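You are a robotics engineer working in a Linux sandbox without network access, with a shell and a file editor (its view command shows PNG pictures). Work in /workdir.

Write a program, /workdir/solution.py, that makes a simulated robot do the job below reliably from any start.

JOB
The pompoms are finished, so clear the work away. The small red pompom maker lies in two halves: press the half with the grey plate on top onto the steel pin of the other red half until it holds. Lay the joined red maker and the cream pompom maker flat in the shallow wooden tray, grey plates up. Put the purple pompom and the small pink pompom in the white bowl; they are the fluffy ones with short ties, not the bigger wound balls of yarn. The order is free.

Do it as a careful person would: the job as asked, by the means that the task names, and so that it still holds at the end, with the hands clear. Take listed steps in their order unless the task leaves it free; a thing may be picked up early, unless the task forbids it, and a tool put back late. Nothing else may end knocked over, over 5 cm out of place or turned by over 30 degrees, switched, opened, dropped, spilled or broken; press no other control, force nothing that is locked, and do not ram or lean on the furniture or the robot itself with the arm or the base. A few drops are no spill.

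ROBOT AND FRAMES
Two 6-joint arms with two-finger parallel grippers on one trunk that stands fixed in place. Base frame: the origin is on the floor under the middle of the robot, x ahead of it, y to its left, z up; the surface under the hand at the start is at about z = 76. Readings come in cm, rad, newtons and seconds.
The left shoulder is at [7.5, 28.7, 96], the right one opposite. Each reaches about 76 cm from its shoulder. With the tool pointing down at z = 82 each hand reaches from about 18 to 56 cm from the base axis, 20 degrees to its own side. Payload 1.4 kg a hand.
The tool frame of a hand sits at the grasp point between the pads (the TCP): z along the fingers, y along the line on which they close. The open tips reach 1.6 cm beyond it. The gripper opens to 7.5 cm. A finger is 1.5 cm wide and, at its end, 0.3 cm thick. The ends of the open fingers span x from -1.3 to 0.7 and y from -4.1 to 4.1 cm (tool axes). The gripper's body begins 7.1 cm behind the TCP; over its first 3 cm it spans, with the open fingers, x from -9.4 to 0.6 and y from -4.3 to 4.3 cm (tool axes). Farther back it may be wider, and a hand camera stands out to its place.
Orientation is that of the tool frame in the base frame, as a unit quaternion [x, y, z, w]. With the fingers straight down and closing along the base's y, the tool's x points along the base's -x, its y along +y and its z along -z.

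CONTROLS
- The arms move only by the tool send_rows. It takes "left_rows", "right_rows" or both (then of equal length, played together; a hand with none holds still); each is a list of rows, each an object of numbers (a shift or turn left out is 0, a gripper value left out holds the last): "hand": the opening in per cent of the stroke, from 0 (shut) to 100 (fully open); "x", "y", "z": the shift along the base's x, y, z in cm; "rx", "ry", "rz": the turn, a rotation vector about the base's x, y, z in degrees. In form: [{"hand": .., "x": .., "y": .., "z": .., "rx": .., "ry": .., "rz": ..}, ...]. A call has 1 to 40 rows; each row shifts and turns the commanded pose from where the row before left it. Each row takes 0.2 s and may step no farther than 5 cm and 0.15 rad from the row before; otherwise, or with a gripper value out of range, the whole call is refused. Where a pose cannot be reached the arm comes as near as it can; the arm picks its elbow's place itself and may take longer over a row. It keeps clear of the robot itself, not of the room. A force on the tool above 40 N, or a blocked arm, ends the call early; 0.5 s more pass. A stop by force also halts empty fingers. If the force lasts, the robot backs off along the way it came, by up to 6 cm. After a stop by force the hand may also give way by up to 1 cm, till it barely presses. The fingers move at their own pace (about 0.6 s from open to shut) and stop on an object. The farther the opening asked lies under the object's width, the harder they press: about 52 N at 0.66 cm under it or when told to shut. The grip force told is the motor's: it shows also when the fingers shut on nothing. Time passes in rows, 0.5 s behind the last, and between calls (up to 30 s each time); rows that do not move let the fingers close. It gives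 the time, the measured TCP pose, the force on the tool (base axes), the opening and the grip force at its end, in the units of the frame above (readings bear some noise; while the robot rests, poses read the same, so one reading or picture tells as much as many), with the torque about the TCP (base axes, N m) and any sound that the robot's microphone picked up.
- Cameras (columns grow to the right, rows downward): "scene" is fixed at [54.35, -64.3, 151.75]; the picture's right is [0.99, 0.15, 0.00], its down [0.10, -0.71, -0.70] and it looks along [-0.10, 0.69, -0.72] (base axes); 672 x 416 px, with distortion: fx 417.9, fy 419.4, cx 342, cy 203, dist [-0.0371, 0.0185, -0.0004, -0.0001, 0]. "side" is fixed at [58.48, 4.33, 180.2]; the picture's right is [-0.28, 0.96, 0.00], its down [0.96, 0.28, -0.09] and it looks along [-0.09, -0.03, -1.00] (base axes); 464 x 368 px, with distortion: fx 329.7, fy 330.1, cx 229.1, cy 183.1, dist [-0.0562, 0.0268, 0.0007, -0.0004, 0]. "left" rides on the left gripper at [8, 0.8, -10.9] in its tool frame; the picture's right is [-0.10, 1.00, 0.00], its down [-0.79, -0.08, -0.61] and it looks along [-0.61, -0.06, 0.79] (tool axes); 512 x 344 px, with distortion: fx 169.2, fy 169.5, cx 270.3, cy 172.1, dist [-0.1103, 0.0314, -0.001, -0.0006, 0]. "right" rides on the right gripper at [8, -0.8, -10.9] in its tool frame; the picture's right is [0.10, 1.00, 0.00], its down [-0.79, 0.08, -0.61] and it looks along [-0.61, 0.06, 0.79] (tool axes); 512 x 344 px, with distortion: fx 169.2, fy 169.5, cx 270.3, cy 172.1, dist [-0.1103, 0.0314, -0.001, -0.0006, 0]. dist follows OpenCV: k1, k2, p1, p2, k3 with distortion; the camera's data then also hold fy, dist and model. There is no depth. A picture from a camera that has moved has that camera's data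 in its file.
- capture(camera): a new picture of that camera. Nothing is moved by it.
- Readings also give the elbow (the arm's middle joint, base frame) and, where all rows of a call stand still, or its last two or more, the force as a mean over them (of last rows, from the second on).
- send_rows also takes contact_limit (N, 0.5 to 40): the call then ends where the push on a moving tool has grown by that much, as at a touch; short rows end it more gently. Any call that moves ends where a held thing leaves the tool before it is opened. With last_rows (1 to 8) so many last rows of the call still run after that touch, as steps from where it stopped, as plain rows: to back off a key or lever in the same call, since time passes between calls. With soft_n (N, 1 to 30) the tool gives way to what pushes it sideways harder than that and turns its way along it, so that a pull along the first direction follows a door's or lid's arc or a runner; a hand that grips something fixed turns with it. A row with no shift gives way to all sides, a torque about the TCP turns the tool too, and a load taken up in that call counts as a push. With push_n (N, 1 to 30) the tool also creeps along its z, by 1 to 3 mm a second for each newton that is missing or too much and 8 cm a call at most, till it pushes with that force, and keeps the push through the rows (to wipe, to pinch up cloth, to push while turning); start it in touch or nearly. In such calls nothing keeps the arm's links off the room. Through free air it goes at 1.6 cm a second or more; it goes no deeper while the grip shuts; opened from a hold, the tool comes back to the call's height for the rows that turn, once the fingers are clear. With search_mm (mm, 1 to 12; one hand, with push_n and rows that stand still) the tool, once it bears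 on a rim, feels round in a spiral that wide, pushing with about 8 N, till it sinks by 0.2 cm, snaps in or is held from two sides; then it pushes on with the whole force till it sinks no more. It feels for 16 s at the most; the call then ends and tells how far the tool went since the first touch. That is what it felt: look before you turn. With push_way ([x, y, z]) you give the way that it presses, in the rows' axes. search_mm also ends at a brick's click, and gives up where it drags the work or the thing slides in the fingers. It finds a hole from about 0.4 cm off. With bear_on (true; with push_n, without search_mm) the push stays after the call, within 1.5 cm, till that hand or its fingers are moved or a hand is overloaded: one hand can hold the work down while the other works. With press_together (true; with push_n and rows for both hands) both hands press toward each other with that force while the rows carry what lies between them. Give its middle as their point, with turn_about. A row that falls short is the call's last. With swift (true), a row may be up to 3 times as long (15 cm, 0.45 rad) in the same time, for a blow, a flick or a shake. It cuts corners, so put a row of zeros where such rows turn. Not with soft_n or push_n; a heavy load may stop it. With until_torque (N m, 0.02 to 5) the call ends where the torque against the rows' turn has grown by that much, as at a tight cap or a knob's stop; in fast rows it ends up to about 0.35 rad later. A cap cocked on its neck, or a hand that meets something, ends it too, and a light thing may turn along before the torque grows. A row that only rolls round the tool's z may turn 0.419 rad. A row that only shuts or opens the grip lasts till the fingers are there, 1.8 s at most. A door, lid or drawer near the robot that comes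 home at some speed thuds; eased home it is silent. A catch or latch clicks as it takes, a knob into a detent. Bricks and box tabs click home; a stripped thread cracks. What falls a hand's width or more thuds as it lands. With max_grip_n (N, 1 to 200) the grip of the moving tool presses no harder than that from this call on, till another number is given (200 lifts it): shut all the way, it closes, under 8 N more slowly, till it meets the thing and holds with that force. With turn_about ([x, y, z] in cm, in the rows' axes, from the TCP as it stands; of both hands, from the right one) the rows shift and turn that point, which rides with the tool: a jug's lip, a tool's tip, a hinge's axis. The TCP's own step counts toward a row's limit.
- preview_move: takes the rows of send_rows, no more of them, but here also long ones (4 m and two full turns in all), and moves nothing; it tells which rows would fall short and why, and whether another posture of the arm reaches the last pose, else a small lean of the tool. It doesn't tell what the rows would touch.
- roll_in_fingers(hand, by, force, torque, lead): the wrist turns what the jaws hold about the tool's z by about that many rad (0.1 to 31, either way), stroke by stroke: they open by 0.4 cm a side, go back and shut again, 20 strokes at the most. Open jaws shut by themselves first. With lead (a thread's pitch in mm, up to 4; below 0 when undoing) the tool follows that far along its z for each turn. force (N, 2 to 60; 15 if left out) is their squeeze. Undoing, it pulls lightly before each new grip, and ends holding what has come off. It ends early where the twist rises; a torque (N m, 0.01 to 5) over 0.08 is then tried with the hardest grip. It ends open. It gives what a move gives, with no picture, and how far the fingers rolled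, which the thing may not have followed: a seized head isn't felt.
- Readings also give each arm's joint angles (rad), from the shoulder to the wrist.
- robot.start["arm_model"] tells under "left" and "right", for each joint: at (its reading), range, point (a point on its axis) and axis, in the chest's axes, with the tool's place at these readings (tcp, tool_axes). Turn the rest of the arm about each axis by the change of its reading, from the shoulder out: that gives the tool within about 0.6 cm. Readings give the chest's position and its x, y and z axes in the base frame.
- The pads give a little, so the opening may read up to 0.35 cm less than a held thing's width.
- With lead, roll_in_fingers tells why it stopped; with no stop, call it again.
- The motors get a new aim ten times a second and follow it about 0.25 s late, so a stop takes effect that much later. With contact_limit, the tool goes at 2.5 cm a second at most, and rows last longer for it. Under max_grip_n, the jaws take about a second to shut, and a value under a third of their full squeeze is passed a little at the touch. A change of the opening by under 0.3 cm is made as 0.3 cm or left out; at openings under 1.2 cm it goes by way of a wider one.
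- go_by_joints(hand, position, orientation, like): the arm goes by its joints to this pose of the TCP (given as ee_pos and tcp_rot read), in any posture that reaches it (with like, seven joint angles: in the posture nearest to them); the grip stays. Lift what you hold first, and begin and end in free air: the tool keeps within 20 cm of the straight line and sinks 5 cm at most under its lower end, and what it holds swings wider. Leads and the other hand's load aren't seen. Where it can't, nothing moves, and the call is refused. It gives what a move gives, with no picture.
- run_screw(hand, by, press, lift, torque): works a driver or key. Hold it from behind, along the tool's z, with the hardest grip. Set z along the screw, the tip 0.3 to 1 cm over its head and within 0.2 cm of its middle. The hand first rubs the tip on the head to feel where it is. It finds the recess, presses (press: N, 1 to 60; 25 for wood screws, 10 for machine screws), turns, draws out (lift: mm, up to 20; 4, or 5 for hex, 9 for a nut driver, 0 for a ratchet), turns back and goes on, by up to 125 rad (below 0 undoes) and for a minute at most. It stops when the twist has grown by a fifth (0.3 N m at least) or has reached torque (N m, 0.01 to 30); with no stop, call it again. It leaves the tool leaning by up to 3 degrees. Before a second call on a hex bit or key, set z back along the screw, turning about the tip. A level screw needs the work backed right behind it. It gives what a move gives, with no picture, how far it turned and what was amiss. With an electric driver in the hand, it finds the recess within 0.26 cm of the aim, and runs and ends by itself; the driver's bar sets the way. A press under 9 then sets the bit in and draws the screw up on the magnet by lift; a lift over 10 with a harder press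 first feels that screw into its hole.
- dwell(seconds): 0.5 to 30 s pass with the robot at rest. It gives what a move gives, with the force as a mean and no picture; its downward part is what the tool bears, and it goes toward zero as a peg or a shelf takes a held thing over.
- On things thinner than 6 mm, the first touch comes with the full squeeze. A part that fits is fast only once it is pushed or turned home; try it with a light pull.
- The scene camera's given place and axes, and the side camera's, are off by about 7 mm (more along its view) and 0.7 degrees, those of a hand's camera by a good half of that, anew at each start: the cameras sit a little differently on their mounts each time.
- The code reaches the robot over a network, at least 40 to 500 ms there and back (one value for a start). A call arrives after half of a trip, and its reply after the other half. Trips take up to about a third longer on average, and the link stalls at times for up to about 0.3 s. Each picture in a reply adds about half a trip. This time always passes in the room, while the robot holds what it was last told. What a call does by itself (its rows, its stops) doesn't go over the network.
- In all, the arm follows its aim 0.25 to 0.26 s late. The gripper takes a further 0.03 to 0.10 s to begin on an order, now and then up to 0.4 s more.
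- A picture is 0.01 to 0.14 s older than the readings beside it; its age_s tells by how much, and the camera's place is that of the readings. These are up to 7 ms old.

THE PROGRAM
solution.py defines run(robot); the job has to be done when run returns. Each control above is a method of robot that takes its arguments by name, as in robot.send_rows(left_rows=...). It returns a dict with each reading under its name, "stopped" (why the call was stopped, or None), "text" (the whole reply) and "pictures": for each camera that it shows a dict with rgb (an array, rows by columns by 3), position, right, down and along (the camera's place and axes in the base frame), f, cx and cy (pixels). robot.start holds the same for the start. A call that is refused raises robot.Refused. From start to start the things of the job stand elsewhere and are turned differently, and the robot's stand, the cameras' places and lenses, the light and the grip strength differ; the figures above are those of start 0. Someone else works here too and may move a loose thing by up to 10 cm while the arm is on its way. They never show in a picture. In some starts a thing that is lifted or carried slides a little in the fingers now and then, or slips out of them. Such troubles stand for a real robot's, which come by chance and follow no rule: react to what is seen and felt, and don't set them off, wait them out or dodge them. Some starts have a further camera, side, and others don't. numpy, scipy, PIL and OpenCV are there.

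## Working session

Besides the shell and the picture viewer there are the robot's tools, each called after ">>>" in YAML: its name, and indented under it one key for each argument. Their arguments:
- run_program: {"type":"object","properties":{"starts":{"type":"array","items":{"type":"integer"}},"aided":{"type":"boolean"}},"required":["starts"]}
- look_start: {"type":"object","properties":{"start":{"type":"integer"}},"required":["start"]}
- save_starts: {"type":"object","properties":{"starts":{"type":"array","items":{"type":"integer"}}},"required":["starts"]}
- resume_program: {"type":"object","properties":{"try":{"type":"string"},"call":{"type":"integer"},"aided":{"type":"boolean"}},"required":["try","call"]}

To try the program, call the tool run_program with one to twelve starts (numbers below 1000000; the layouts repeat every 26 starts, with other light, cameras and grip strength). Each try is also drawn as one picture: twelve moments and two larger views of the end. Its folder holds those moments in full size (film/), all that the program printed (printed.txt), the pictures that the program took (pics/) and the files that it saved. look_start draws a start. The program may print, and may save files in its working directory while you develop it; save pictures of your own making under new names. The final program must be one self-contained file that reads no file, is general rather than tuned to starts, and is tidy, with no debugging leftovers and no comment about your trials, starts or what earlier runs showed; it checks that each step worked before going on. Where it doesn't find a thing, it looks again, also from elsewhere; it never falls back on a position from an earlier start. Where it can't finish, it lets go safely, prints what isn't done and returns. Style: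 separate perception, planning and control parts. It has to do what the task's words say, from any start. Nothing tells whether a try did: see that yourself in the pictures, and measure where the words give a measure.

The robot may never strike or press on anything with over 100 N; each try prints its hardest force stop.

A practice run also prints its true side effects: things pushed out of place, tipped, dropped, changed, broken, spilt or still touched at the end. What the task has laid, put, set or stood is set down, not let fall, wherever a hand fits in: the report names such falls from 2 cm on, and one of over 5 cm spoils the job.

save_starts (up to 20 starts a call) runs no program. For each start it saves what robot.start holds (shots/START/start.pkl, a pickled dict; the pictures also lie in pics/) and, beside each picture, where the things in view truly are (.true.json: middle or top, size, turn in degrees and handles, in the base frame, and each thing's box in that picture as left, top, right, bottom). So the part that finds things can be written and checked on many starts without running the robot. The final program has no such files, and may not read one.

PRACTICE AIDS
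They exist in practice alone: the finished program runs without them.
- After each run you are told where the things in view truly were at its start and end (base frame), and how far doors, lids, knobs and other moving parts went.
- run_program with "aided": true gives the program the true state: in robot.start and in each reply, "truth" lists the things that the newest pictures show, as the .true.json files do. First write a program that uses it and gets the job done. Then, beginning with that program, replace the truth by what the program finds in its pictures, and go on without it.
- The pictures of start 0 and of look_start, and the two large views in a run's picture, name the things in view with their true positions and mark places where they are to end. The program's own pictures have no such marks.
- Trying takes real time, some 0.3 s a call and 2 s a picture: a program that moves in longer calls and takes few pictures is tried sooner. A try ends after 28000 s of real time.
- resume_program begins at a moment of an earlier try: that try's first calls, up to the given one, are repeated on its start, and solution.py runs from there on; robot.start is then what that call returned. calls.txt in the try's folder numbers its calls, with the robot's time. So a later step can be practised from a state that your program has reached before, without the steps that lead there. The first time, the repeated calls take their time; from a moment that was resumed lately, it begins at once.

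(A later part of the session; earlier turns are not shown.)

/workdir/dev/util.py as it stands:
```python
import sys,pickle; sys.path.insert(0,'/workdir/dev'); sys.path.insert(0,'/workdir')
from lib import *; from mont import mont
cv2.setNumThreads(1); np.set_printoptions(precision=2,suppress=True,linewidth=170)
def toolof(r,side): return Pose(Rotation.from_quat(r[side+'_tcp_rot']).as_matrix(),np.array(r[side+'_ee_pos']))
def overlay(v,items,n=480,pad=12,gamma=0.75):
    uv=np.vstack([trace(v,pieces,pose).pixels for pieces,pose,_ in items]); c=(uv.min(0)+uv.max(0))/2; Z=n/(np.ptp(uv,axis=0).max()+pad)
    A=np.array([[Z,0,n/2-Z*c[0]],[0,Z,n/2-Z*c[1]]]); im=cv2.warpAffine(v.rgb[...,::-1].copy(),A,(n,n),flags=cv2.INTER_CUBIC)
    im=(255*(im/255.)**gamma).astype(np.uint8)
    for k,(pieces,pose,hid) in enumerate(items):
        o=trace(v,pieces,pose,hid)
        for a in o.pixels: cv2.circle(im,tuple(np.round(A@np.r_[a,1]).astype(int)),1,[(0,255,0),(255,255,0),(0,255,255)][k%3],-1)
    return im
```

```bash
cd /workdir && cat dev/show.py; python3 dev/show.py 025_start80 57 58 59 60; grep -E "^(41[0-9]|42[0-9]|43[0-9]|44[0-6]) " runs/025_start80/moves.txt | cut -c1-200
```

```text
"""show.py run idx... : raw pictures (upright) side by side"""
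from util import *
import glob
def load(run): return pickle.load(open(glob.glob(f'/workdir/runs/{run}*/log.pkl')[0],'rb'))
KINDS={'pin':PIN_HALF,'half':PLATE_HALF,'red':RED_MAKER,'cream':CREAM_MAKER,'tray':TRAY,'bowl':BOWL,'purple':PURPLE_POMPOM,'pink':PINK_POMPOM}
def viewof(e): return View(e['picture'],Pose(*e['tool'])@Pose(*e['mount']),Pose(*e['tool']),e['opening'],e.get('wood'),e.get('doubt',0.05)) if 'tool' in e else View(e['picture'],camera_pose(e['picture']))
if __name__=='__main__':
    L=load(sys.argv[1]); ims=[]
    for i in map(int,sys.argv[2:]):
        im=L[i]['picture']['rgb'][...,::-1].copy(); im=cv2.resize(im,(768,516),interpolation=cv2.INTER_CUBIC); cv2.putText(im,f'p{i}',(5,20),0,0.7,(0,255,0),2); ims.append(im)
    while len(ims)%2: ims.append(np.zeros_like(ims[0]))
    cv2.imwrite('/workdir/v/s.png',np.vstack([np.hstack(ims[k:k+2]) for k in range(0,len(ims),2)]))
411 r open pos [ 23.84 -46.52  98.1 ] lag [ 0.29 -0.18  0.1 ] [-0.2  0.   0. ] F [2.4, -1.6, 0.8] w 7.46 0.0 t 702.8
413 r travel<hover_over pos [41.99  6.78 88.95] lag [-0.02  0.08  0.56] [ 0.8 -0.3  0.2] F [-3.0, -4.4, 0.2] w 7.46 0.1 t 722.0
414 r open pos [41.99  6.78 88.95] lag [-0.02  0.08  0.56] [ 0.8 -0.3  0.2] F [-3.0, -4.4, 0.2] w 7.46 0.1 t 722.0
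415 r travel<hover_over pos [47.59  9.53 88.29] lag [ 0.08 -0.    0.44] [ 0.7  0.3 -0.6] F [-0.2, -0.4, 0.1] w 7.46 0.1 t 726.5
417 r approach<close_in pos [47.62  9.75 86.98] lag [0.13 0.19 1.13] [ 1.1  0.  -0.5] F [-0.2, 0.6, 1.0] w 7.46 0.2 t 728.7
418 r approach<close_in pos [47.47  9.62 84.77] lag [0.03 0.14 0.92] [ 0.9 -0.2 -0.3] F [2.1, 0.6, 1.6] w 7.46 0.0 t 729.9
419 r approach<close_in pos [47.53  9.46 83.37] lag [0.03 0.   0.79] [ 0.7 -0.1 -0.2] F [-4.1, -3.9, 2.3] w 7.46 0.0 t 731.1
421 r approach<close_in pos [47.41  9.56 83.21] lag [0.08 0.03 0.63] [ 0.4 -0.   0.2] F [-0.4, -1.3, 0.2] w 7.46 0.1 t 732.6
422 r lower<take pos [47.51  9.58 82.99] lag [0.22 0.06 0.71] [ 0.6 -0.2  0. ] F [0.9, 1.2, 2.3] w 7.46 0.1 t 733.6
423 r lower<take pos [47.46  9.58 82.78] lag [0.26 0.08 0.8 ] [ 0.7 -0.3  0.1] F [0.2, 1.4, 1.9] w 7.46 0.1 t 734.6
424 r lower<take pos [47.34  9.56 82.44] lag [0.21 0.07 0.76] [ 0.7 -0.4  0.2] F [0.7, 0.7, 1.4] w 7.46 0.1 t 735.5
425 r lower<take pos [47.37  9.49 82.25] lag [0.24 0.01 0.87] [ 0.7 -0.3  0.1] F [0.3, 0.1, 1.1] w 7.46 0.1 t 736.5
426 r lower<take pos [47.26  9.55 81.95] lag [0.15 0.04 0.87] [ 0.7 -0.2  0.2] F [-0.7, -0.6, 1.5] w 7.46 0.0 t 737.5
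427 r lower<take pos [47.25  9.53 81.76] lag [0.11 0.03 0.98] [ 0.6 -0.2  0.3] F [-1.8, -0.7, 2.3] w 7.46 0.1 t 738.5
428 r lower<take pos [47.31  9.51 81.43] lag [ 0.13 -0.    0.95] [ 0.6 -0.2  0.4] F [-1.2, -0.1, 1.4] w 7.46 0.1 t 739.5
429 r lower<take pos [47.22  9.58 80.95] lag [0.03 0.05 0.77] [ 0.4 -0.2  0.1] F [-0.7, -1.6, 2.7] w 7.46 0.0 t 740.5
430 r lower<take pos [47.27  9.56 80.55] lag [0.02 0.05 0.67] [ 0.2 -0.1 -0.2] F [-1.8, -3.0, 1.5] w 7.46 0.1 t 741.5
431 r lower<take pos [47.37  9.57 80.31] lag [0.1  0.07 0.73] [ 0.4 -0.4 -0.3] F [-0.2, -0.1, 1.4] w 7.46 0.1 t 742.4
432 r lower<take pos [47.42  9.56 80.29] lag [0.17 0.07 1.01] [ 0.4 -0.6 -0.4] F [-1.0, 0.0, 0.7] w 7.46 0.0 t 743.4
433 r lower<take pos [47.37  9.53 79.85] lag [0.16 0.05 0.87] [ 0.3 -0.6 -0.4] F [-2.8, -2.2, 0.7] w 7.46 0.0 t 744.4
434 r lower<take pos [47.4   9.56 79.53] lag [0.21 0.07 0.85] [ 0.5 -0.4 -0.4] F [-6.5, -8.9, 1.3] w 7.46 0.0 t 745.4
435 r lower<take pos [47.37  9.57 79.27] lag [0.22 0.09 0.89] [ 0.5 -0.4 -0.5] F [-3.0, -3.1, 1.3] w 7.46 0.1 t 746.4
436 r lower<take pos [47.41  9.67 79.11] lag [0.28 0.2  1.03] [ 0.9 -0.6 -0.5] F [1.5, 2.3, 2.2] w 7.46 0.1 t 747.4
437 r lower<take pos [47.37  9.81 78.89] lag [0.28 0.4  1.11] [ 1.3 -1.  -0.4] F [-3.3, -3.9, 2.8] w 7.48 0.1 t 748.4
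438 r lower<take pos [47.44  9.77 78.76] lag [0.37 0.5  1.25] [ 1.7 -1.4 -0.4] F [0.1, 0.7, 1.1] w 7.48 0.2 t 749.3
439 r lower<take pos [47.4   9.71 78.61] lag [0.38 0.55 1.25] [ 2.  -1.5 -0.2] F [1.7, 1.6, 1.5] w 7.48 0.4 t 750.3
441 r rise<take pos [46.93  8.79 80.17] lag [-0.09 -0.37 -1.05] [-1.   0.5 -0.4] F [-0.4, 0.6, -2.7] w 0.81 8.5 t 757.9
442 r rise<take pos [46.89  8.8  80.47] lag [-0.13 -0.36 -1.2 ] [-1.1  0.6 -0.3] F [-1.8, -1.3, -2.4] w 0.81 8.4 t 758.9
444 r travel<carry pos [ 54.9  -30.31  87.58] lag [ 0.37 -0.12  0.72] [-0.2 -1.2 -0.6] F [-1.4, -0.2, 1.0] w 0.81 9.2 t 767.0
446 r approach<put pos [ 54.12 -30.06  87.21] lag [ 0.02 -0.09  0.35] [-0.2 -0.6 -0.5] F [-11.3, 0.7, -1.0] w 0.81 8.9 t 768.8
```

View /workdir/v/s.png

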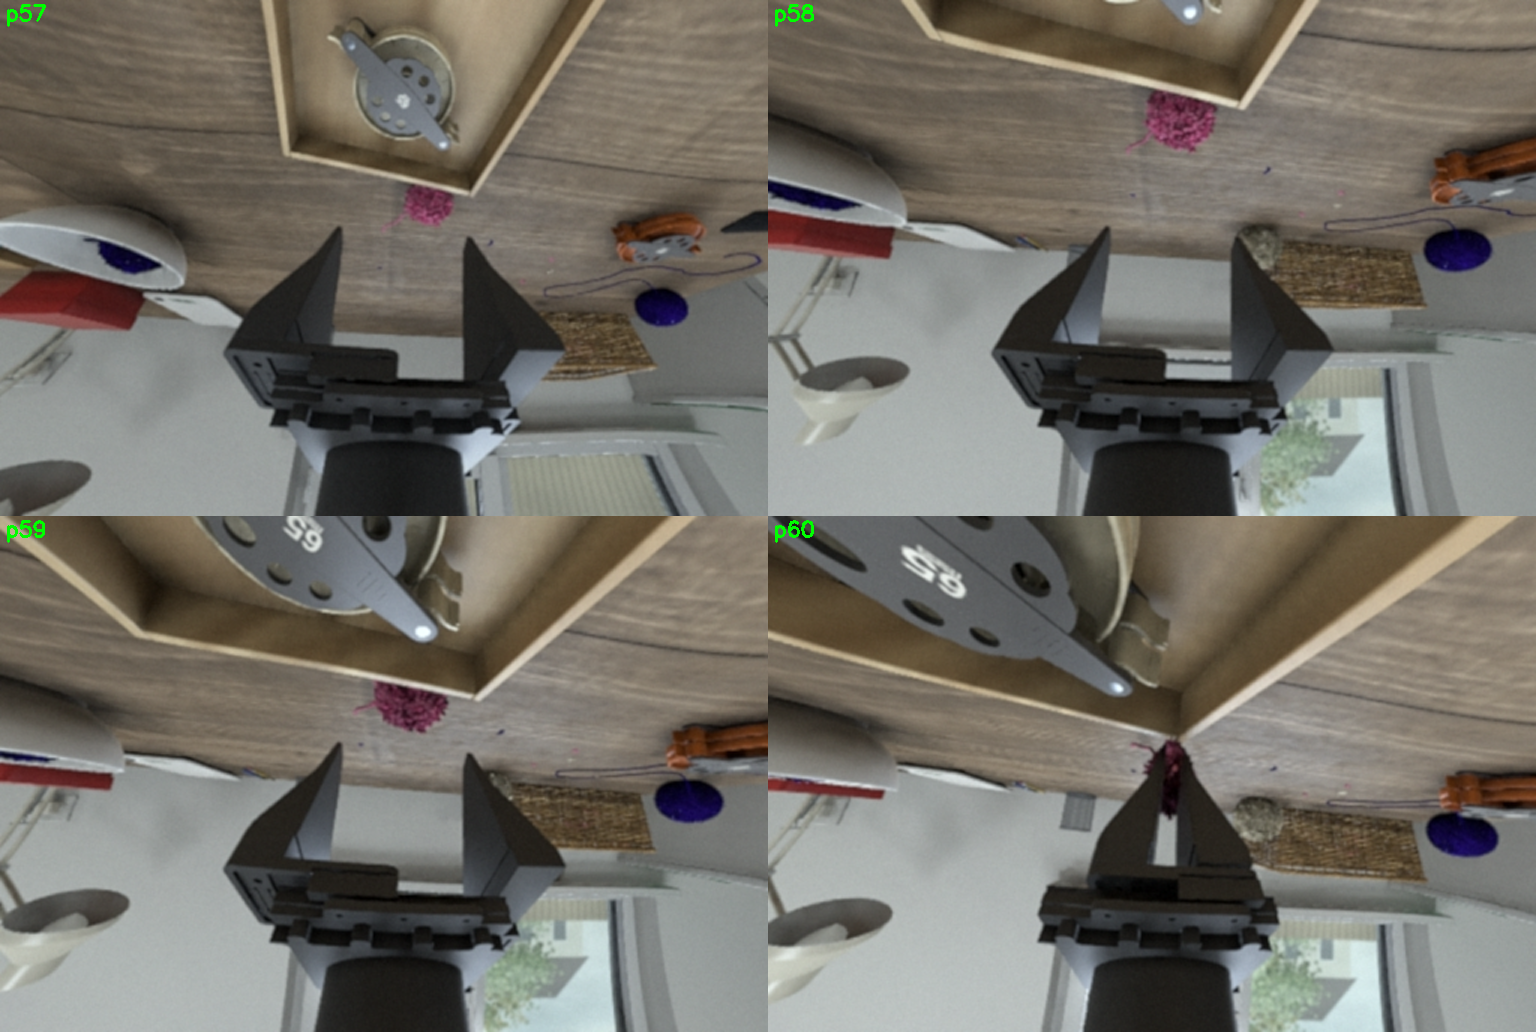

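```bash
cd /workdir && sed -n '1,/^class Scene/p' src/c_perception.py
```

```text
# ====================================================================================================== perception

LEAST_SCORE = 0.3


def camera_pose(picture):
    left, _, right = np.linalg.svd(np.array([picture[axis] for axis in ("right", "down", "along")], float).T)
    return Pose(left @ right, np.array(picture["position"], float))


class View:
    """A picture with its camera. Colours are taken relative to the table's wood, which removes any colour cast."""

    def __init__(self, picture, camera, tool=None, opening=FULL_OPENING, wood=None, tilt_doubt=0.005):
        self.camera, self.tool, self.tilt_doubt = camera, tool, tilt_doubt
        self.lens = np.array([[picture["f"], 0, picture["cx"]], [0, picture.get("fy", picture["f"]), picture["cy"]],
                              [0, 0, 1.0]])
        self.distortion = np.array(picture.get("dist", np.zeros(5)), float)
        self.rgb = picture["rgb"]
        self.size = np.array(self.rgb.shape[1::-1])
        self.free = np.ones(self.rgb.shape[:2], np.uint8)
        if tool is not None:
            for solid in hand_solids(opening):
                cv2.fillConvexPoly(self.free, cv2.convexHull(self.project(tool(solid)).round().astype(np.int32)), 0)
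            self.free = cv2.erode(self.free, np.ones((5, 5), np.uint8))
        self.wood = self._wood_colour(wood)
        red, green, blue = cv2.split((self.rgb / self.wood).astype(np.float32))
        brightness = (red + green + blue) / 3
        self.channels = np.dstack([brightness, red - green, blue - green, (green - blue) / (brightness + 0.15)])

    def level(self, turn):
        """Put the hand's tilt right, once something that lies flat has shown it."""
        self.camera, self.tool = self.camera.turned(turn, self.tool.pos), self.tool.turned(turn)
        self.tilt_doubt = 0.015

    def _wood_colour(self, known):
        """The table's colour in this picture; what the camera has shown of it before keeps other things out."""
        pixels = np.mgrid[2:self.size[0]:5, 2:self.size[1]:5].reshape(2, -1).T
        colours = self.rgb[pixels[:, 1], pixels[:, 0]] + 1.0
        brightness = colours.mean(axis=1)
        hues = colours / brightness[:, None]
        wood = ((self.rays(pixels)[:, 2] < 0) & (self.free[pixels[:, 1], pixels[:, 0]] > 0)
                & (np.abs(self.on_plane(pixels, TABLE_Z)[:, :2] - [55, 0]) < [30, 50]).all(axis=1)
                & (colours[:, 0] > 1.1 * colours[:, 2]) & (colours.max(axis=1) < 245))
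        if known is not None:
            wood &= length(hues - known / known.mean()) < 0.07
        if wood.sum() < 50:
            return colours.mean(axis=0) if known is None else known
        return np.median(hues[wood], axis=0) * np.median(brightness[wood])

    def project(self, points):
        local = (np.asarray(points, float) - self.camera.pos) @ self.camera.rot
        x, y = np.moveaxis(local[..., :2] / np.maximum(local[..., 2:], 1e-3), -1, 0).clip(-4, 4)
        k1, k2, p1, p2, k3 = self.distortion
        r2 = x * x + y * y
        gain = 1 + r2 * (k1 + r2 * (k2 + r2 * k3))
        bent = np.stack([x * gain + 2 * p1 * x * y + p2 * (r2 + 2 * x * x),
                         y * gain + 2 * p2 * x * y + p1 * (r2 + 2 * y * y)], axis=-1)
        return bent * np.diag(self.lens)[:2] + self.lens[:2, 2]

    def rays(self, pixels):
        pixels = np.asarray(pixels, float)
        flat = cv2.undistortPointsIter(pixels.reshape(-1, 1, 2), self.lens, self.distortion, None, None, (3, 30, 1e-9))
        return (np.c_[flat[:, 0], np.ones(len(flat))] @ self.camera.rot.T).reshape(pixels.shape[:-1] + (3,))

    def on_plane(self, pixels, z):
        rays = self.rays(pixels)
        return self.camera.pos + rays * ((z - self.camera.pos[2]) / (rays[..., 2:] - 1e-9))

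    def scale(self, point):
        """Pixels to the centimetre at this point."""
        return self.lens[0, 0] / max((point - self.camera.pos) @ self.camera.normal, 1.0)

    def shows(self, pixels):
        inside = ((pixels > 2) & (pixels < self.size - 3)).all(axis=-1)
        index = np.where(inside[..., None], pixels, 0).round().astype(int)
        return inside & (self.free[index[..., 1], index[..., 0]] > 0)

    def sample(self, pixels):
        grid = np.atleast_3d(pixels if pixels.ndim == 3 else pixels[None]).astype(np.float32)
        values = cv2.remap(self.channels, grid, None, cv2.INTER_CUBIC, borderMode=cv2.BORDER_REPLICATE)
        return values.reshape(pixels.shape[:-1] + (-1,))


def ramp(value, zero, one):
    return np.clip((value - zero) / (one - zero), 0, 1)


def colour_share(channels, colour):
    """How clearly these channel values have the colour, from 0 to 1."""
    brightness = channels[..., 0]
    red, blue = np.moveaxis(channels[..., 1:3] / (np.abs(brightness[..., None]) + 0.15), -1, 0)
    if colour == "red":
        plain = ramp(red, 0.1, 0.3) * ramp(blue, -0.14, -0.06) * ramp(blue - 0.3 * red, 0.12, 0.04)
        glaring = ramp(brightness, 1.0, 1.25) * ramp(red, 0.03, 0.09) * ramp(np.abs(blue - 0.15), 0.11, 0.06)
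        return np.maximum(plain, glaring)
    if colour == "pink":
        return ramp(red, 0.15, 0.3) * ramp(blue - 0.3 * red, -0.01, 0.08) * ramp(blue, 0.9, 0.7)
    if colour == "purple":
        return ramp(blue - red, 0.4, 0.7) * ramp(red, -0.12, -0.02)
    if colour == "grey":
        return ramp(blue - red, 0.05, 0.17) * ramp(red, 0.02, -0.04) * ramp(blue, 0.5, 0.35)
    if colour == "pale":
        return ramp(brightness, 0.6, 0.9) * ramp(np.abs(red), 0.3, 0.2)
    if colour == "orange":
        return ramp(red, 0.15, 0.3) * ramp(blue, 0.0, -0.1)
    return ramp(np.hypot(red, blue), 0.12, 0.07)


class Hull:
    """The outline of one convex piece in a picture."""

    def __init__(self, view, points):
        pixels = view.project(points)
        corners = cv2.convexHull(pixels.astype(np.float32), returnPoints=False).ravel()
        steps = np.roll(pixels[corners], -1, axis=0) - pixels[corners]
        self.corners = points[corners]
        self.lengths = length(steps) + 1e-9
        self.normals = steps[:, ::-1] * [1, -1] / self.lengths[:, None]
        self.offsets = (self.normals * pixels[corners]).sum(axis=1)
        self.width = (self.offsets - (pixels[corners] @ self.normals.T).min(axis=0)).min()

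    def distance(self, pixels):
        return (pixels @ self.normals.T - self.offsets).max(axis=1)

    def samples(self, spacing):
        ends = np.r_[0, np.cumsum(self.lengths)]
        count = int(np.clip(ends[-1] / spacing, 4, 300))
        places = (np.arange(count) + 0.5) * ends[-1] / count
        side = np.searchsorted(ends, places) - 1
        share = ((places - ends[side]) / self.lengths[side])[:, None]
        return self.corners[side] * (1 - share) + np.roll(self.corners, -1, axis=0)[side] * share, self.normals[side]


@dataclass
class Outline:
    """Points on the visible edges of a thing, with their outward normals in the picture and their kind of edge."""
    points: np.ndarray
    pixels: np.ndarray
    normals: np.ndarray
    edges: np.ndarray
    seen_share: float


def trace_pieces(view, pieces, pose, spacing):
    hulls = [Hull(view, pose(piece.points)) for piece in pieces]
    gap = min(1.5, 0.15 * view.scale(pose.pos))
    parts = []
    for piece, hull in zip(pieces, hulls):
        points, normals = hull.samples(spacing)
        pixels = view.project(points)
        edges = np.tile(np.array(piece.edge, float), (len(points), 1))
        keep, lower = np.full(len(points), piece.layer != MARK or hull.width > 2.5), np.full(len(points), np.inf)
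        for other, other_hull in zip(pieces, hulls):
            if other is piece or MARK in (piece.layer, other.layer):
                continue
            if other.layer >= piece.layer:
                keep &= other_hull.distance(pixels) > (gap / 2 if other.layer == piece.layer else 1.3 * gap)
            else:
                lower = np.minimum(lower, other_hull.distance(pixels))
        if piece.edge_on_lower:
            edges[lower < 0] = piece.edge_on_lower
        keep &= np.abs(lower) > gap
        parts.append((points[keep], pixels[keep], normals[keep], edges[keep]))
    return [np.vstack(column) for column in zip(*parts)]


def trace_strips(view, strips, pose):
    points = pose(strips.points)
    pixels = view.project(points)
    runs = view.project(pose(strips.points + 0.05 * strips.runs)) - pixels
    normals = runs[:, ::-1] * [1, -1] / (length(runs)[:, None] + 1e-9)
    widths = ((pixels - view.project(pose(strips.across))) * normals).sum(axis=1)
    facing = ((view.camera.pos - points) * (strips.facings @ pose.rot.T)).sum(axis=1) > 0
    eye, local = pose.inverse()(view.camera.pos), strips.points
    at_rim = local + (eye - local) * (TRAY_HEIGHT - local[:, 2:]) / max(eye[2] - TRAY_FLOOR, 1.0)
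    behind_wall = (local[:, 2] == TRAY_FLOOR) & (np.abs(at_rim[:, :2]) > TRAY_INNER).any(axis=1)
    keep = facing & ~behind_wall & (np.abs(widths) > np.where(strips.facings[:, 2] > 0, 1.5, 4.0))
    return points[keep], pixels[keep], (normals * np.sign(widths)[:, None])[keep], strips.edges[keep]


def trace(view, shape, pose, hidden_by=(), spacing=1.5):
    points, pixels, normals, edges = (trace_strips(view, shape, pose) if isinstance(shape, Strips)
                                      else trace_pieces(view, shape, pose, spacing))
    seen = view.shows(pixels) & ((points - view.camera.pos) @ view.camera.normal > 1)
    for hull in hidden_by:
        seen &= hull.distance(pixels) > 2.5
    return Outline(points[seen], pixels[seen], normals[seen], edges[seen], seen.mean() if len(seen) else 0.0)


def find_edges(view, outline, reach, blur):
    """For each outline point, how far along its normal the best edge lies (pixels) and how clear it is (0 to 1)."""
    span = max(1, round(2 * blur))
    steps = np.arange(-reach - 1 - span / 2, reach + 1.01 + span / 2, 0.5)
    values = view.sample(outline.pixels[:, None] + steps[:, None] * outline.normals[:, None])
    profile = np.einsum("nsc,nc->ns", values, outline.edges)
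    drop, steps = profile[:, :-2 * span] - profile[:, 2 * span:], steps[span:-span]
    best = 2 + np.argmax((drop * np.exp(-0.5 * (steps / reach) ** 2))[:, 2:-2], axis=1)
    around = np.take_along_axis(drop, best[:, None] + np.arange(-2, 3), axis=1)
    weights = np.maximum(around - 0.35 * around[:, 2:3], 0) + 1e-9
    return steps[best] + weights @ np.linspace(-1, 1, 5) / weights.sum(axis=1), around[:, 2].clip(0, 1)


@dataclass
class Match:
    """How well an outline lies on the picture's edges, on the whole and in its weakest fifth."""
    pose: Pose
    score: float = 0.0
    weakest: float = 0.0
    seen_share: float = 0.0


def fit_outline(view, shape, pose, prior, reaches, hidden_by=(), roughness=0.12):
    """Move the pose till the outline lies on the picture's edges. prior(pose) gives further errors, in deviations."""
    slack = max(0.8, roughness * min(view.scale(pose.pos), 15.0))
    for reach in reaches:
        outline = trace(view, shape, pose, hidden_by)
        if len(outline.points) < 12:
            return Match(pose)
        offsets, clarity = find_edges(view, outline, reach, slack / 3)
        targets = outline.pixels + offsets[:, None] * outline.normals
        local = pose.inverse()(outline.points)
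        deviation = max(0.3, reach / 4)

        def errors(step, base):
            moved = base.turned(rotation(step[:3])).shifted(step[3:])
            return np.r_[((view.project(moved(local)) - targets) * outline.normals).sum(axis=1), prior(moved)]

        for _ in range(3):
            now = errors(np.zeros(6), pose)
            slopes = np.array([(errors(1e-4 * axis, pose) - now) / 1e-4 for axis in np.eye(6)]).T
            weights = np.ones(len(now))
            weights[:len(local)] = clarity / (1 + (now[:len(local)] / (1.5 * deviation)) ** 2) / (4 * deviation ** 2)
            weighted = slopes.T * weights
            step = -np.linalg.solve(weighted @ slopes + 1e-3 * np.eye(6), weighted @ now)
            pose = pose.turned(rotation(step[:3])).shifted(step[3:])
    outline = trace(view, shape, pose, hidden_by)
    if len(outline.points) < 12:
        return Match(pose)
    offsets, clarity = find_edges(view, outline, max(2.0, slack), slack / 3)
    hits = (clarity * np.exp(-0.5 * (offsets / slack) ** 2))[np.argsort(heading(outline.points - pose.pos))]
    fifths = np.convolve(np.tile(hits, 2), np.ones(len(hits) // 5), "valid") / (len(hits) // 5)
    return Match(pose, float(hits.mean()), float(fifths.min()), outline.seen_share)


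def find_mount(picture, tool, opening):
    """Where a hand's camera really sits in the tool's frame, told by the outline of the fingers."""
    view = View(picture, camera_pose(picture))
    fingers = [Piece(solid, 0, SHADED_EDGE) for solid in finger_solids(opening, FINGER_SECTIONS[:4])]
    match = fit_outline(view, fingers, tool, near_prior(tool, 0.002, 0.4), (10, 10, 7, 4, 3, 2, 2))
    return (match.pose if match.score > 0.2 else tool).inverse() @ view.camera


def near_prior(expected, turn, shift):
    return lambda pose: np.r_[rotation_vector(expected.rot.T @ pose.rot) / turn,
                              expected.rot.T @ (pose.pos - expected.pos) / shift]


def align_roughly(view, kind, pose, span, yaws, hidden_by=()):
    """Try shifts of up to span (cm) at each yaw, and give the pose whose outline has the most contrast."""
    middle = pose.pos + kind.height / 2 * UP
    scale = view.scale(middle)
    step = max(1.0, 0.17 * scale)
    count = int(min(span * scale / step, 9)) + 1
    shifts = step * np.mgrid[-count:count + 1, -count:count + 1].reshape(2, -1).T
    best_contrast, best = -np.inf, pose
    for yaw in yaws:
        turned = Pose.flat(*pose.pos, yaw)
        outline = trace(view, kind.shape, turned, hidden_by, spacing=2 * step)
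        if len(outline.points) < 8:
            continue
        pixels = outline.pixels + shifts[:, None]
        across = view.sample(pixels - step * outline.normals) - view.sample(pixels + step * outline.normals)
        contrast = np.einsum("snc,nc->sn", across, outline.edges).clip(-0.5, 2.0).mean(axis=1)
        if contrast.max() > best_contrast:
            place = view.on_plane(view.project(middle) + shifts[contrast.argmax()], middle[2])
            best_contrast, best = contrast.max(), turned.shifted(place - middle)
    return best


def resting_prior(view, start):
    """A thing rests on the table, as far as the camera's place is known. A hand's camera errs about the fingertips."""
    foot, doubt = (start.pos, 0.2) if view.tool is None else (np.r_[view.tool.pos[:2], TABLE_Z + 0.3], 0.5)
    return lambda pose: np.r_[pose.normal[:2] / view.tilt_doubt, pose.normal @ (pose.pos - foot) / doubt,
                              wrap(pose.yaw - start.yaw) / 0.5, (pose.pos - start.pos) / 3.0]


@dataclass
class Sighting:
    """A thing found in a picture. The turn about the fingertips, which set it upright, is a hand's error of tilt."""
    pose: Pose
    score: float
    seen_share: float
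    turn: np.ndarray


def share_at(view, pixels, colour, hidden_by=(), unseen=1.0):
    seen = view.shows(pixels)
    for hull in hidden_by:
        seen &= hull.distance(pixels) > 1
    return colour_share(view.sample(pixels[seen]), colour).mean() if seen.any() else unseen


def colour_fit(view, kind, pose, hidden_by=()):
    """Whether the thing's colours are where they belong."""
    return np.prod([ramp(share_at(view, view.project(pose(points)), colour, hidden_by), 0.15, 0.55)
                    for colour, points in kind.swatches])


def confinement(view, kind, pose, hidden_by=()):
    """Whether the thing's colours end where it ends, unlike those of a bigger thing."""
    outline = trace(view, kind.shape, pose, hidden_by)
    beyond = outline.pixels + outline.normals * (0.4 * view.scale(pose.pos) + 0.8)
    return np.prod([ramp(share_at(view, beyond, colour, [*hidden_by, *cover(view, kind, pose)], 0.0), 0.6, 0.2)
                    for colour in kind.confined])


def match_resting(view, kind, guess, yaws, hidden_by=(), wary=False):
    """The thing at about the guessed place. A wary match also rules out bigger things of the same colours."""
    fills_picture = kind in (TRAY, BOWL) and view.tool is not None
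    if fills_picture:
        start, reaches = guess, (30, 24, 18, 12, 8, 5, 3, 2)
    else:
        start = align_roughly(view, kind, guess, 1.5, yaws, hidden_by)
        wide = np.clip(0.55 * view.scale(start.pos), 2.5, 8.0)
        reaches = (wide, 0.75 * wide + 0.5, 0.4 * wide + 1.2, 2.0, 2.0)
    roughness = 0.3 if kind.form == "pompom" else 0.12
    match = fit_outline(view, kind.shape, start, resting_prior(view, start), reaches, hidden_by, roughness)
    raw = match.pose
    turn = uprighting(raw.normal)
    level = raw.turned(turn, None if view.tool is None else view.tool.pos)
    plausible = ramp(raw.tilt, 0.3, 0.18) * np.interp(level.pos[2] - TABLE_Z, [-3.3, -2.3, 2.8, 3.8], [0, 1, 1, 0])
    seen_enough = ramp(match.seen_share, *((0.3, 0.9) if view.tool is None else (0.12, 0.35)))
    score = match.score * colour_fit(view, kind, raw, hidden_by) * seen_enough * plausible
    if wary:
        score *= confinement(view, kind, raw, hidden_by)
    if fills_picture:
        score *= np.interp(match.weakest, [0.0, 0.35], [0.4, 1.0])
    yaw = 0.0 if kind.half_length == 0 else guess.yaw + wrap(level.yaw - guess.yaw, np.pi)
    return Sighting(Pose.flat(*level.pos, yaw), float(score), match.seen_share, turn)


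class TopView:
    """A picture laid out flat, at some height over the part of the table that the arms can reach."""
    STEP = 0.3
    GRID = np.moveaxis(np.mgrid[12:84:STEP, -62:62:STEP], 0, -1)

    def __init__(self, view, height):
        self.points = np.dstack([self.GRID, np.full(self.GRID.shape[:2], TABLE_Z + height)])
        pixels = view.project(self.points)
        sight = self.points - view.camera.pos
        fine_enough = length(sight) < view.lens[0, 0] / 2.2
        self.seen = (view.shows(pixels) & (sight @ view.camera.normal > 1) & fine_enough).astype(np.float32)
        self.channels = view.sample(pixels)

    def mean_in_ring(self, values, inner, outer):
        half = int(outer / self.STEP) + 1
        distance = self.STEP * length(np.moveaxis(np.mgrid[-half:half + 1, -half:half + 1], 0, -1))
        kernel = ((distance >= inner) & (distance <= outer)).astype(np.float32)
        total = cv2.filter2D((values * self.seen).astype(np.float32), -1, kernel, borderType=cv2.BORDER_CONSTANT)
        seen = cv2.filter2D(self.seen, -1, kernel, borderType=cv2.BORDER_CONSTANT)
        return total / np.maximum(seen, 0.6 * kernel.sum())

    def peaks(self, response, least, apart, count):
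        response, found = response.copy(), []
        while len(found) < count and response.max() > least:
            found.append(np.unravel_index(response.argmax(), response.shape))
            response[length(self.GRID - self.GRID[found[-1]]) < apart] = 0
        return found


def blob_guesses(view, kind):
    """Places where a patch of the thing's colour and about its size stands out."""
    colour, points = ("red", [kind.middle]) if kind in (PLATE_HALF, RED_MAKER) else kind.swatches[0]
    top = TopView(view, points[0][2])
    share = colour_share(top.channels, colour)
    response = top.mean_in_ring(share, 0, kind.radius) - top.mean_in_ring(share, kind.radius + 1.0, kind.radius + 2.5)
    return [Pose.flat(*top.GRID[peak], TABLE_Z) for peak in top.peaks(response, 0.12, kind.radius + 2.0, 5)]


def ball_guesses(view, kind):
    """Places of round patches of a pompom's colour, each as far from the camera as its size tells."""
    patches = (colour_share(cv2.blur(view.channels, (5, 5)), kind.swatches[0][0]) > 0.4).astype(np.uint8) & view.free
    patches = cv2.morphologyEx(patches, cv2.MORPH_OPEN, cv2.getStructuringElement(cv2.MORPH_ELLIPSE, (9, 9)))
    guesses = []
    for contour in cv2.findContours(patches, cv2.RETR_EXTERNAL, cv2.CHAIN_APPROX_NONE)[0]:
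        rim = contour[:, 0][view.shows(contour + np.array([[3, 0], [-3, 0], [0, 3], [0, -3]])).all(axis=1)]
        if len(rim) > 30:
            rays = view.rays(rim)
            axis = np.linalg.lstsq(rays, length(rays), rcond=None)[0]
            middle = view.camera.pos + axis * kind.radius / np.sqrt(max(axis @ axis - 1, 1e-4))
            guesses.append(Pose.flat(*(middle - kind.middle)))
    return [guess for guess in guesses if abs(guess.pos[2] - TABLE_Z) < 5]


def tray_guesses(view):
    """Poses at which the brightness drops outward along all four sides of the tray's rim."""
    top = TopView(view, TRAY.height)
    brightness = cv2.GaussianBlur(np.log(np.abs(top.channels[..., 0]) + 0.15), (0, 0), 1.2)
    slope = np.dstack(np.gradient(brightness)) * cv2.erode(top.seen, np.ones((5, 5)))[..., None]
    yaws, responses = np.arange(0, np.pi, np.radians(3)), []
    half = int(length(TRAY_OUTER) / top.STEP) + 2
    for yaw in yaws:
        corners = Pose.flat(0, 0, 0, yaw)(prism(rectangle(*TRAY_OUTER), 0.0))[:, :2]
        sides = []
        for a, b in zip(corners, np.roll(corners, -1, axis=0)):
            kernel = np.zeros((2 * half + 1, 2 * half + 1), np.float32)
            cv2.line(kernel, *(tuple(int(v) for v in (half + end[::-1] / top.STEP).round()) for end in (a, b)), 1.0)
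            inward = -(a + b) / length(a + b)
            rise = (slope @ inward / 0.04).clip(0, 1).astype(np.float32)
            sides.append(cv2.filter2D(rise, -1, kernel / kernel.sum(), borderType=cv2.BORDER_CONSTANT))
        responses.append(np.mean(sides, axis=0) - 0.25 * np.std(sides, axis=0))
    best = np.argmax(responses, axis=0)
    return [Pose.flat(*top.GRID[peak], TABLE_Z, yaws[best[peak]])
            for peak in top.peaks(np.max(responses, axis=0), 0.35, 4.0, 3)]


def search(view, kind, hidden_by=()):
    """All that may be this kind of thing in the picture."""
    if kind is TRAY:
        return [refind(view, kind, guess @ Pose.flat(x, 0, 0), hidden_by)
                for guess in tray_guesses(view) for x in (-3.0, 0.0, 3.0)]
    yaws = np.arange(0, np.pi, np.pi / 15) if kind.form == "maker" else [0.0]
    guesses = blob_guesses(view, kind) + (ball_guesses(view, kind) if kind.form == "pompom" and view.tool else [])
    return [match_resting(view, kind, guess, yaws, hidden_by, wary=True) for guess in guesses]


def refind(view, kind, expected, hidden_by=()):
    """The thing at about its expected pose."""
    turns = np.radians([0, -3, 3, -7, 7, -13, 13]) if kind.half_length else np.zeros(1)
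    return match_resting(view, kind, expected, expected.yaw + turns, hidden_by)


def find_near(view, kind, expected, hidden_by=()):
    """The thing in a hand's picture, where it is expected or where it has been moved to; None if it does not show."""
    best = refind(view, kind, expected, hidden_by)
    if best.score < (0.78 if kind in (TRAY, BOWL) else 0.55):
        others = search(view, kind, hidden_by)
        if kind in (TRAY, BOWL):
            others += [refind(view, kind, expected.shifted(distance * along(angle)), hidden_by)
                       for distance in (3.0, 7.5) for angle in np.radians(np.arange(0, 360, 45))]
        best = max([best] + [other for other in others if apart(other.pose, expected) < 18],
                   key=lambda sighting: sighting.score)
        if kind.half_length:
            best.pose = Pose.flat(*best.pose.pos, expected.yaw + wrap(best.pose.yaw - expected.yaw, np.pi))
    return best if best.score > kind.least_score else None


def most_likely(views, kind, weight, least):
    """The place that the views agree on best, as the name of the steepest view that shows it well and the pose."""
    found = {name: search(view, kind) for name, view in views.items()}

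    def backing(pose):
        return [max([other.score for other in others if apart(other.pose, pose) < 6], default=0.0)
                for others in found.values()]

    def worth(pose):
        return weight(pose) * (max(backing(pose)) + sum(backing(pose))) / 2

    def slant(pair):
        camera = views[pair[0]].camera
        return apart(camera, pair[1]) / (camera.pos[2] - TABLE_Z)

    best = max((sighting.pose for sightings in found.values() for sighting in sightings), key=worth, default=None)
    if best is None or worth(best) < least:
        return None, None
    return min([(name, sighting.pose) for name, sightings in found.items() for sighting in sightings
                if apart(sighting.pose, best) < 6 and sighting.score > 0.7 * max(backing(best))], key=slant)


def bareness(views):
    """A function that tells how surely the table is bare round a point, from 0 to 1."""
    tops = [TopView(view, 0.0) for view in views]
    bare = np.max([top.mean_in_ring(colour_share(top.channels, "wood"), 0, 5.0) for top in tops], axis=0)
    return lambda point: bare[tuple(((point[:2] - TopView.GRID[0, 0]) / TopView.STEP).round().astype(int))]


def cover(view, kind, pose):
    """The parts of the picture that a thing hides."""
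    return [Hull(view, pose(piece.points)) for piece in kind.shape if piece.layer != MARK]


def find_in_bowl(view, kind, bowl):
    """Where the pompom lies in the bowl, by its colour within the rim; None if it does not show there."""
    step = 0.25
    grid = np.mgrid[-7:7:step, -7:7:step].reshape(2, -1).T
    grid = grid[length(grid) < BOWL_INSIDE[-1, 0] - 0.5]
    pixels = view.project(bowl(np.c_[grid, np.full(len(grid), BOWL.height)]))
    share = colour_share(view.sample(pixels), kind.swatches[0][0]) * view.shows(pixels)
    if share.sum() * step ** 2 < 0.35 * kind.radius ** 2:
        return None
    foot = bowl.pos[2] + BOWL_INSIDE[1, 1]
    offset = (view.on_plane(share @ pixels / share.sum(), foot + kind.grip_height) - bowl.pos)[:2]
    offset *= min(1.0, (6.0 - kind.radius) / (length(offset) + 1e-9))
    return Pose.flat(*(bowl.pos[:2] + offset), foot)


def find_hold(view, kind, hold):
    """A maker's hold as the hand's own picture shows it. A slide counts only where it fits clearly better."""
    expected = view.tool @ hold.inverse()
    best = fit_outline(view, kind.shape, expected, None, ())
    slides = [view.tool.rot @ [x, 0, z] for z in (0, 0.8) for x in (0, 0.7, -0.7)] + [-1.5 * UP]
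    for slide, reaches, gain in [(0.0, (3, 2, 2), 0.06)] + [(slide, (7, 5, 3, 2, 2), 0.15) for slide in slides]:
        start = expected.shifted(slide)
        match = fit_outline(view, kind.shape, start, near_prior(start, 0.08, 0.4), reaches)
        if match.score > max(best.score + gain, 0.45):
            best = match
        if best.score > 0.65:
            break
    return best.pose.inverse() @ view.tool


def find_beneath(view, pin, plate):
    """The pin half, mostly hidden by the plate half that is held above it."""
    return fit_outline(view, PIN_HALF.shape, pin, near_prior(pin, 0.02, 0.4), (8, 6, 4, 3, 2, 2),
                       cover(view, PLATE_HALF, plate))


def is_left_behind(view, pin, maker):
    """Whether the pin half still lies on the table, while the hand should have the whole maker."""
    top = view.project(pin(lathe([(1.2, 1.5), (1.6, 1.5), (2.0, 1.5)])))
    return share_at(view, top, "red", cover(view, RED_MAKER, maker), unseen=0.0) > 0.5


def is_half_only(kind, pose, floor):
    """Whether what was taken for the red maker has its plate as low as the plate half alone would."""
    return kind is RED_MAKER and pose.pos[2] < floor - 1.1


def is_stacked(world):
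    return apart(world[PLATE_HALF], world[PIN_HALF]) < 4.0


def without(world, *kinds):
    return {kind: pose for kind, pose in world.items() if kind not in kinds}


class Scene:
```

```bash
cd /workdir && cat src/b_shapes.py; cat dev/util.py
```

```text
# ========================================================================================================== shapes
# A thing's outline is that of a few convex pieces. Its frame stands on the table under its middle, x along its length.

MARK = -1

# How a picture's channels (brightness, red minus green, blue minus green, yellowness) drop outward across an edge.
RED_EDGE = (0, 7, 0, 0)
NOT_RED_EDGE = (0, -7, 0, 0)
GREY_EDGE = (0, -6, 6, 0)
GREY_ON_RED = (0, -8, 4, 0)
CREAM_EDGE = (0, -20, 3, 0)
GREY_ON_CREAM = (0, 0, 14, 0)
PURPLE_EDGE = (-1, 0, 1.5, -2)
PINK_EDGE = (0, 5, 2, 0)
WHITE_EDGE = (1, -5, 5, 0)
WHITE_RIM_EDGE = (4, -3, 3, 0)
YELLOW_EDGE = (0, 0, 0, 20)
DARK_EDGE = (-7, 0, 0, 0)
BRIGHT_EDGE = (6.5, 0, 0, 0)
SHADED_EDGE = (-4, 0, 0, 0)


@dataclass(frozen=True)
class Piece:
    """Pieces of one layer merge and hide those of lower layers; a mark hides nothing and is hidden by nothing."""
    points: np.ndarray
    layer: int
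    edge: tuple
    edge_on_lower: tuple = None

    def moved(self, pose):
        return Piece(pose(self.points), self.layer, self.edge, self.edge_on_lower)


@dataclass(frozen=True)
class Strips:
    """Long flat faces, as points on their edges: each with the point across the face, its run, facing and edge."""
    points: np.ndarray
    across: np.ndarray
    runs: np.ndarray
    facings: np.ndarray
    edges: np.ndarray


def circle(radius, z, x=0.0, y=0.0, count=24):
    angles = np.arange(count) * 2 * np.pi / count
    return np.c_[x + radius * np.cos(angles), y + radius * np.sin(angles), np.full(count, z)]


def lathe(profile, x=0.0, count=24):
    return np.vstack([circle(radius, z, x, 0.0, count) for radius, z in profile])


def prism(corners, *heights):
    return np.array([[x, y, z] for x, y in corners for z in heights], float)


def rectangle(half_x, half_y):
    return [(half_x, half_y), (-half_x, half_y), (-half_x, -half_y), (half_x, -half_y)]


def both_ends(points):
    return [points, points * [-1, -1, 1]]


def ball(radius, centre_z):
    rings = [(radius * np.cos(a), centre_z + radius * np.sin(a)) for a in np.linspace(-1.5, 1.5, 15)]
    return lathe(rings, count=32)


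@dataclass(frozen=True)
class MakerSize:
    ring: float
    hinge: float
    disc: float
    bar: float
    hole: float
    hole_at: float
    logo: float


RED_SIZE = MakerSize(ring=2.33, hinge=3.25, disc=1.7, bar=0.56, hole=0.21, hole_at=1.19, logo=0.29)
CREAM_SIZE = MakerSize(ring=3.34, hinge=4.25, disc=2.42, bar=0.6, hole=0.32, hole_at=1.73, logo=0.42)
HALF_HEIGHT = 1.6
JOINED_LIFT = 1.7
PIN_TOP = 2.6


def arch_solids(size):
    """The coloured parts of a half that lies on its plate."""
    ring, hinge = size.ring, size.hinge
    solids = [lathe([(ring, 0.78), (ring, 1.34), (ring - 0.1, 1.46), (ring - 0.35, 1.56), (ring - 0.7, 1.6)], count=64)]
    solids += both_ends(prism([(ring - 0.3, -0.3), (ring - 0.3, 0.3), (hinge, -0.3), (hinge, 0.3)], 0.24, 1.46))
    solids += both_ends(lathe([(0.54, 0.19), (0.54, 1.46)], hinge))
    tab = [(hinge + 0.35, 0.35), (hinge + 0.35, 0.5), (hinge + 1.08, 0.69), (hinge + 1.08, 0.83)]
    return solids + both_ends(prism(tab, 0.22, 1.55))


def lower_half(size, edge):
    return [Piece(solid, 0, edge) for solid in arch_solids(size)]


def upper_half(size, edge, plate_on_arch, lift=0.0):
    bar = [(size.bar, 0.0), (size.bar, 0.11)]
    plate = [lathe([(size.disc, 0.12), (size.disc, 0.16)], count=48),
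             np.vstack([lathe(bar, size.hinge), lathe(bar, -size.hinge)])]
    hole_angles = [side * np.pi / 2 + step * 0.7 for side in (1, -1) for step in (-1, 0, 1)]
    pieces = lower_half(size, edge) + [Piece(solid, 1, GREY_EDGE, plate_on_arch) for solid in plate]
    pieces += [Piece(circle(size.hole, 0.07, *size.hole_at * along(a)[:2]), MARK, DARK_EDGE) for a in hole_angles]
    pieces.append(Piece(circle(size.logo, 0.0), MARK, BRIGHT_EDGE))
    mirror = Pose(np.diag([1.0, 1.0, -1.0]), (HALF_HEIGHT + lift) * UP)
    return [piece.moved(mirror) for piece in pieces]


def pin_half():
    marks = [circle(0.85, 1.27, count=32)] + both_ends(circle(0.17, 1.27, RED_SIZE.hinge))
    return lower_half(RED_SIZE, RED_EDGE) + [Piece(mark, MARK, NOT_RED_EDGE) for mark in marks]


def whole_maker(size, edge, plate_on_arch):
    return lower_half(size, edge) + upper_half(size, edge, plate_on_arch, JOINED_LIFT)


def tray_strips():
    """The rim and the inner and outer walls of the tray."""
    outer, inner = (prism(rectangle(*half_size), 0.0) for half_size in (TRAY_OUTER, TRAY_INNER))
    rows = []
    for a, b in zip(range(4), (1, 2, 3, 0)):
        run = (outer[b] - outer[a]) / length(outer[b] - outer[a])
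        outward = np.cross(run, UP)
        for share in np.linspace(0.06, 0.94, int(length(outer[b] - outer[a]))):
            outside, inside = (corners[a] + share * (corners[b] - corners[a]) for corners in (outer, inner))
            outside_top, inside_top = outside + TRAY_HEIGHT * UP, inside + TRAY_HEIGHT * UP
            for one, other, facing, edge in [(outside_top, inside_top, UP, BRIGHT_EDGE),
                                             (outside_top, outside, outward, YELLOW_EDGE),
                                             (inside_top, inside + TRAY_FLOOR * UP, -outward, YELLOW_EDGE)]:
                rows += [(one, other, run, facing, edge), (other, one, run, facing, edge)]
    return Strips(*(np.array(column, float) for column in zip(*rows)))


@dataclass(frozen=True, eq=False)
class Kind:
    """A sort of thing. Swatches pair a colour with points that show it; confined colours end at its outline.

    It is gripped at grip_height, grip_depth behind the fingertips. A close look has to match it by least_score.
    """
    name: str
    form: str
    shape: object
    swatches: list
    radius: float
    height: float
    half_length: float = 0.0
    grip_height: float = 0.0
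    grip_depth: float = 0.0
    confined: tuple = ()
    least_score: float = 0.45

    @property
    def middle(self):
        return self.grip_height * UP


def pompom(colour, radius, centre_z, edge):
    return Kind(f"{colour} pompom", "pompom", [Piece(ball(radius, centre_z), 0, edge)],
                [(colour, circle(radius / 2, centre_z))], radius, centre_z + radius,
                grip_height=centre_z, grip_depth=1.6, confined=(colour,), least_score=0.3)


TRAY_OUTER, TRAY_INNER, TRAY_FLOOR, TRAY_HEIGHT = np.array([13.0, 8.5]), np.array([12.4, 7.9]), 0.4, 3.0
BOWL_OUTSIDE = np.array([(3.0, 0.0), (4.6, 1.0), (6.1, 2.7), (7.1, 4.8), (7.5, 6.8)])
BOWL_INSIDE = np.array([(2.7, 0.8), (4.4, 1.5), (5.7, 2.9), (6.7, 4.9), (7.1, 6.8)])
BOWL_RIM = circle(*BOWL_OUTSIDE[-1], count=48)

PIN_HALF = Kind("red half with the pin", "maker", pin_half(), [("red", circle(1.55, 1.5))],
                radius=2.28, height=PIN_TOP, half_length=4.4, grip_height=1.05, grip_depth=0.7)
PLATE_HALF = Kind("red half with the grey plate", "maker", upper_half(RED_SIZE, RED_EDGE, GREY_ON_RED),
                  [("grey", circle(0.6, 1.6))],
                  radius=2.28, height=1.6, half_length=4.4, grip_height=0.6, grip_depth=0.45)
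RED_MAKER = Kind("red maker", "maker", whole_maker(RED_SIZE, RED_EDGE, GREY_ON_RED), [("grey", circle(0.6, 3.3))],
                 radius=2.28, height=3.3, half_length=4.4, grip_height=1.6, grip_depth=1.15)
CREAM_MAKER = Kind("cream maker", "maker", whole_maker(CREAM_SIZE, CREAM_EDGE, GREY_ON_CREAM),
                   [("grey", circle(1.0, 3.3))], radius=3.28, height=3.3, half_length=5.4,
                   grip_height=1.6, grip_depth=1.15, confined=("grey", "orange"), least_score=0.35)
PURPLE_POMPOM = pompom("purple", 3.15, 2.6, PURPLE_EDGE)
PINK_POMPOM = pompom("pink", 2.25, 2.0, PINK_EDGE)
BOWL = Kind("white bowl", "bowl",
            [Piece(lathe(BOWL_OUTSIDE, count=48), 0, WHITE_EDGE), Piece(BOWL_RIM, MARK, WHITE_RIM_EDGE)],
            [("grey", circle(6.0, 6.8))], radius=7.5, height=6.8, least_score=0.55)
TRAY = Kind("wooden tray", "tray", tray_strips(), [("pale", circle(5.0, 1.5))],
            radius=TRAY_OUTER[1], height=TRAY_HEIGHT, half_length=TRAY_OUTER[0], least_score=0.55)
HOMES = {RED_MAKER: TRAY, CREAM_MAKER: TRAY, PURPLE_POMPOM: BOWL, PINK_POMPOM: BOWL}

# The hand, in its tool frame. A finger's sections are (z, least x, thickness); its straight edge lies at FINGER_EDGE.
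FULL_OPENING = 7.5
FINGER_EDGE = 0.6
FINGER_SECTIONS = [(1.6, -0.6, 0.22), (0.0, -2.05, 0.5), (-1.0, -2.7, 0.68), (-2.0, -3.4, 1.08), (-4.0, -6.0, 1.93),
                   (-5.5, -9.4, 2.6)]
CAMERA_BOX = np.array([8.7, 0.0, -12.0])


def finger_solids(opening, sections=FINGER_SECTIONS):
    solids = []
    for side, pair in itertools.product((1, -1), zip(sections, sections[1:])):
        solids.append(np.array([[x, side * (opening / 2 + y), z] for z, least, thickness in pair
                                for x in (least, FINGER_EDGE) for y in (0.0, thickness)]))
    return solids


def hand_solids(opening):
    return finger_solids(opening) + [prism([(-9.4, -5.0), (-9.4, 5.0), (0.8, -5.0), (0.8, 5.0)], -5.2, -10.0)]


import sys,pickle; sys.path.insert(0,'/workdir/dev'); sys.path.insert(0,'/workdir')
from lib import *; from mont import mont
cv2.setNumThreads(1); np.set_printoptions(precision=2,suppress=True,linewidth=170)
def toolof(r,side): return Pose(Rotation.from_quat(r[side+'_tcp_rot']).as_matrix(),np.array(r[side+'_ee_pos']))
def overlay(v,items,n=480,pad=12,gamma=0.75):
    uv=np.vstack([trace(v,pieces,pose).pixels for pieces,pose,_ in items]); c=(uv.min(0)+uv.max(0))/2; Z=n/(np.ptp(uv,axis=0).max()+pad)
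    A=np.array([[Z,0,n/2-Z*c[0]],[0,Z,n/2-Z*c[1]]]); im=cv2.warpAffine(v.rgb[...,::-1].copy(),A,(n,n),flags=cv2.INTER_CUBIC)
    im=(255*(im/255.)**gamma).astype(np.uint8)
    for k,(pieces,pose,hid) in enumerate(items):
        o=trace(v,pieces,pose,hid)
        for a in o.pixels: cv2.circle(im,tuple(np.round(A@np.r_[a,1]).astype(int)),1,[(0,255,0),(255,255,0),(0,255,255)][k%3],-1)
    return im
```

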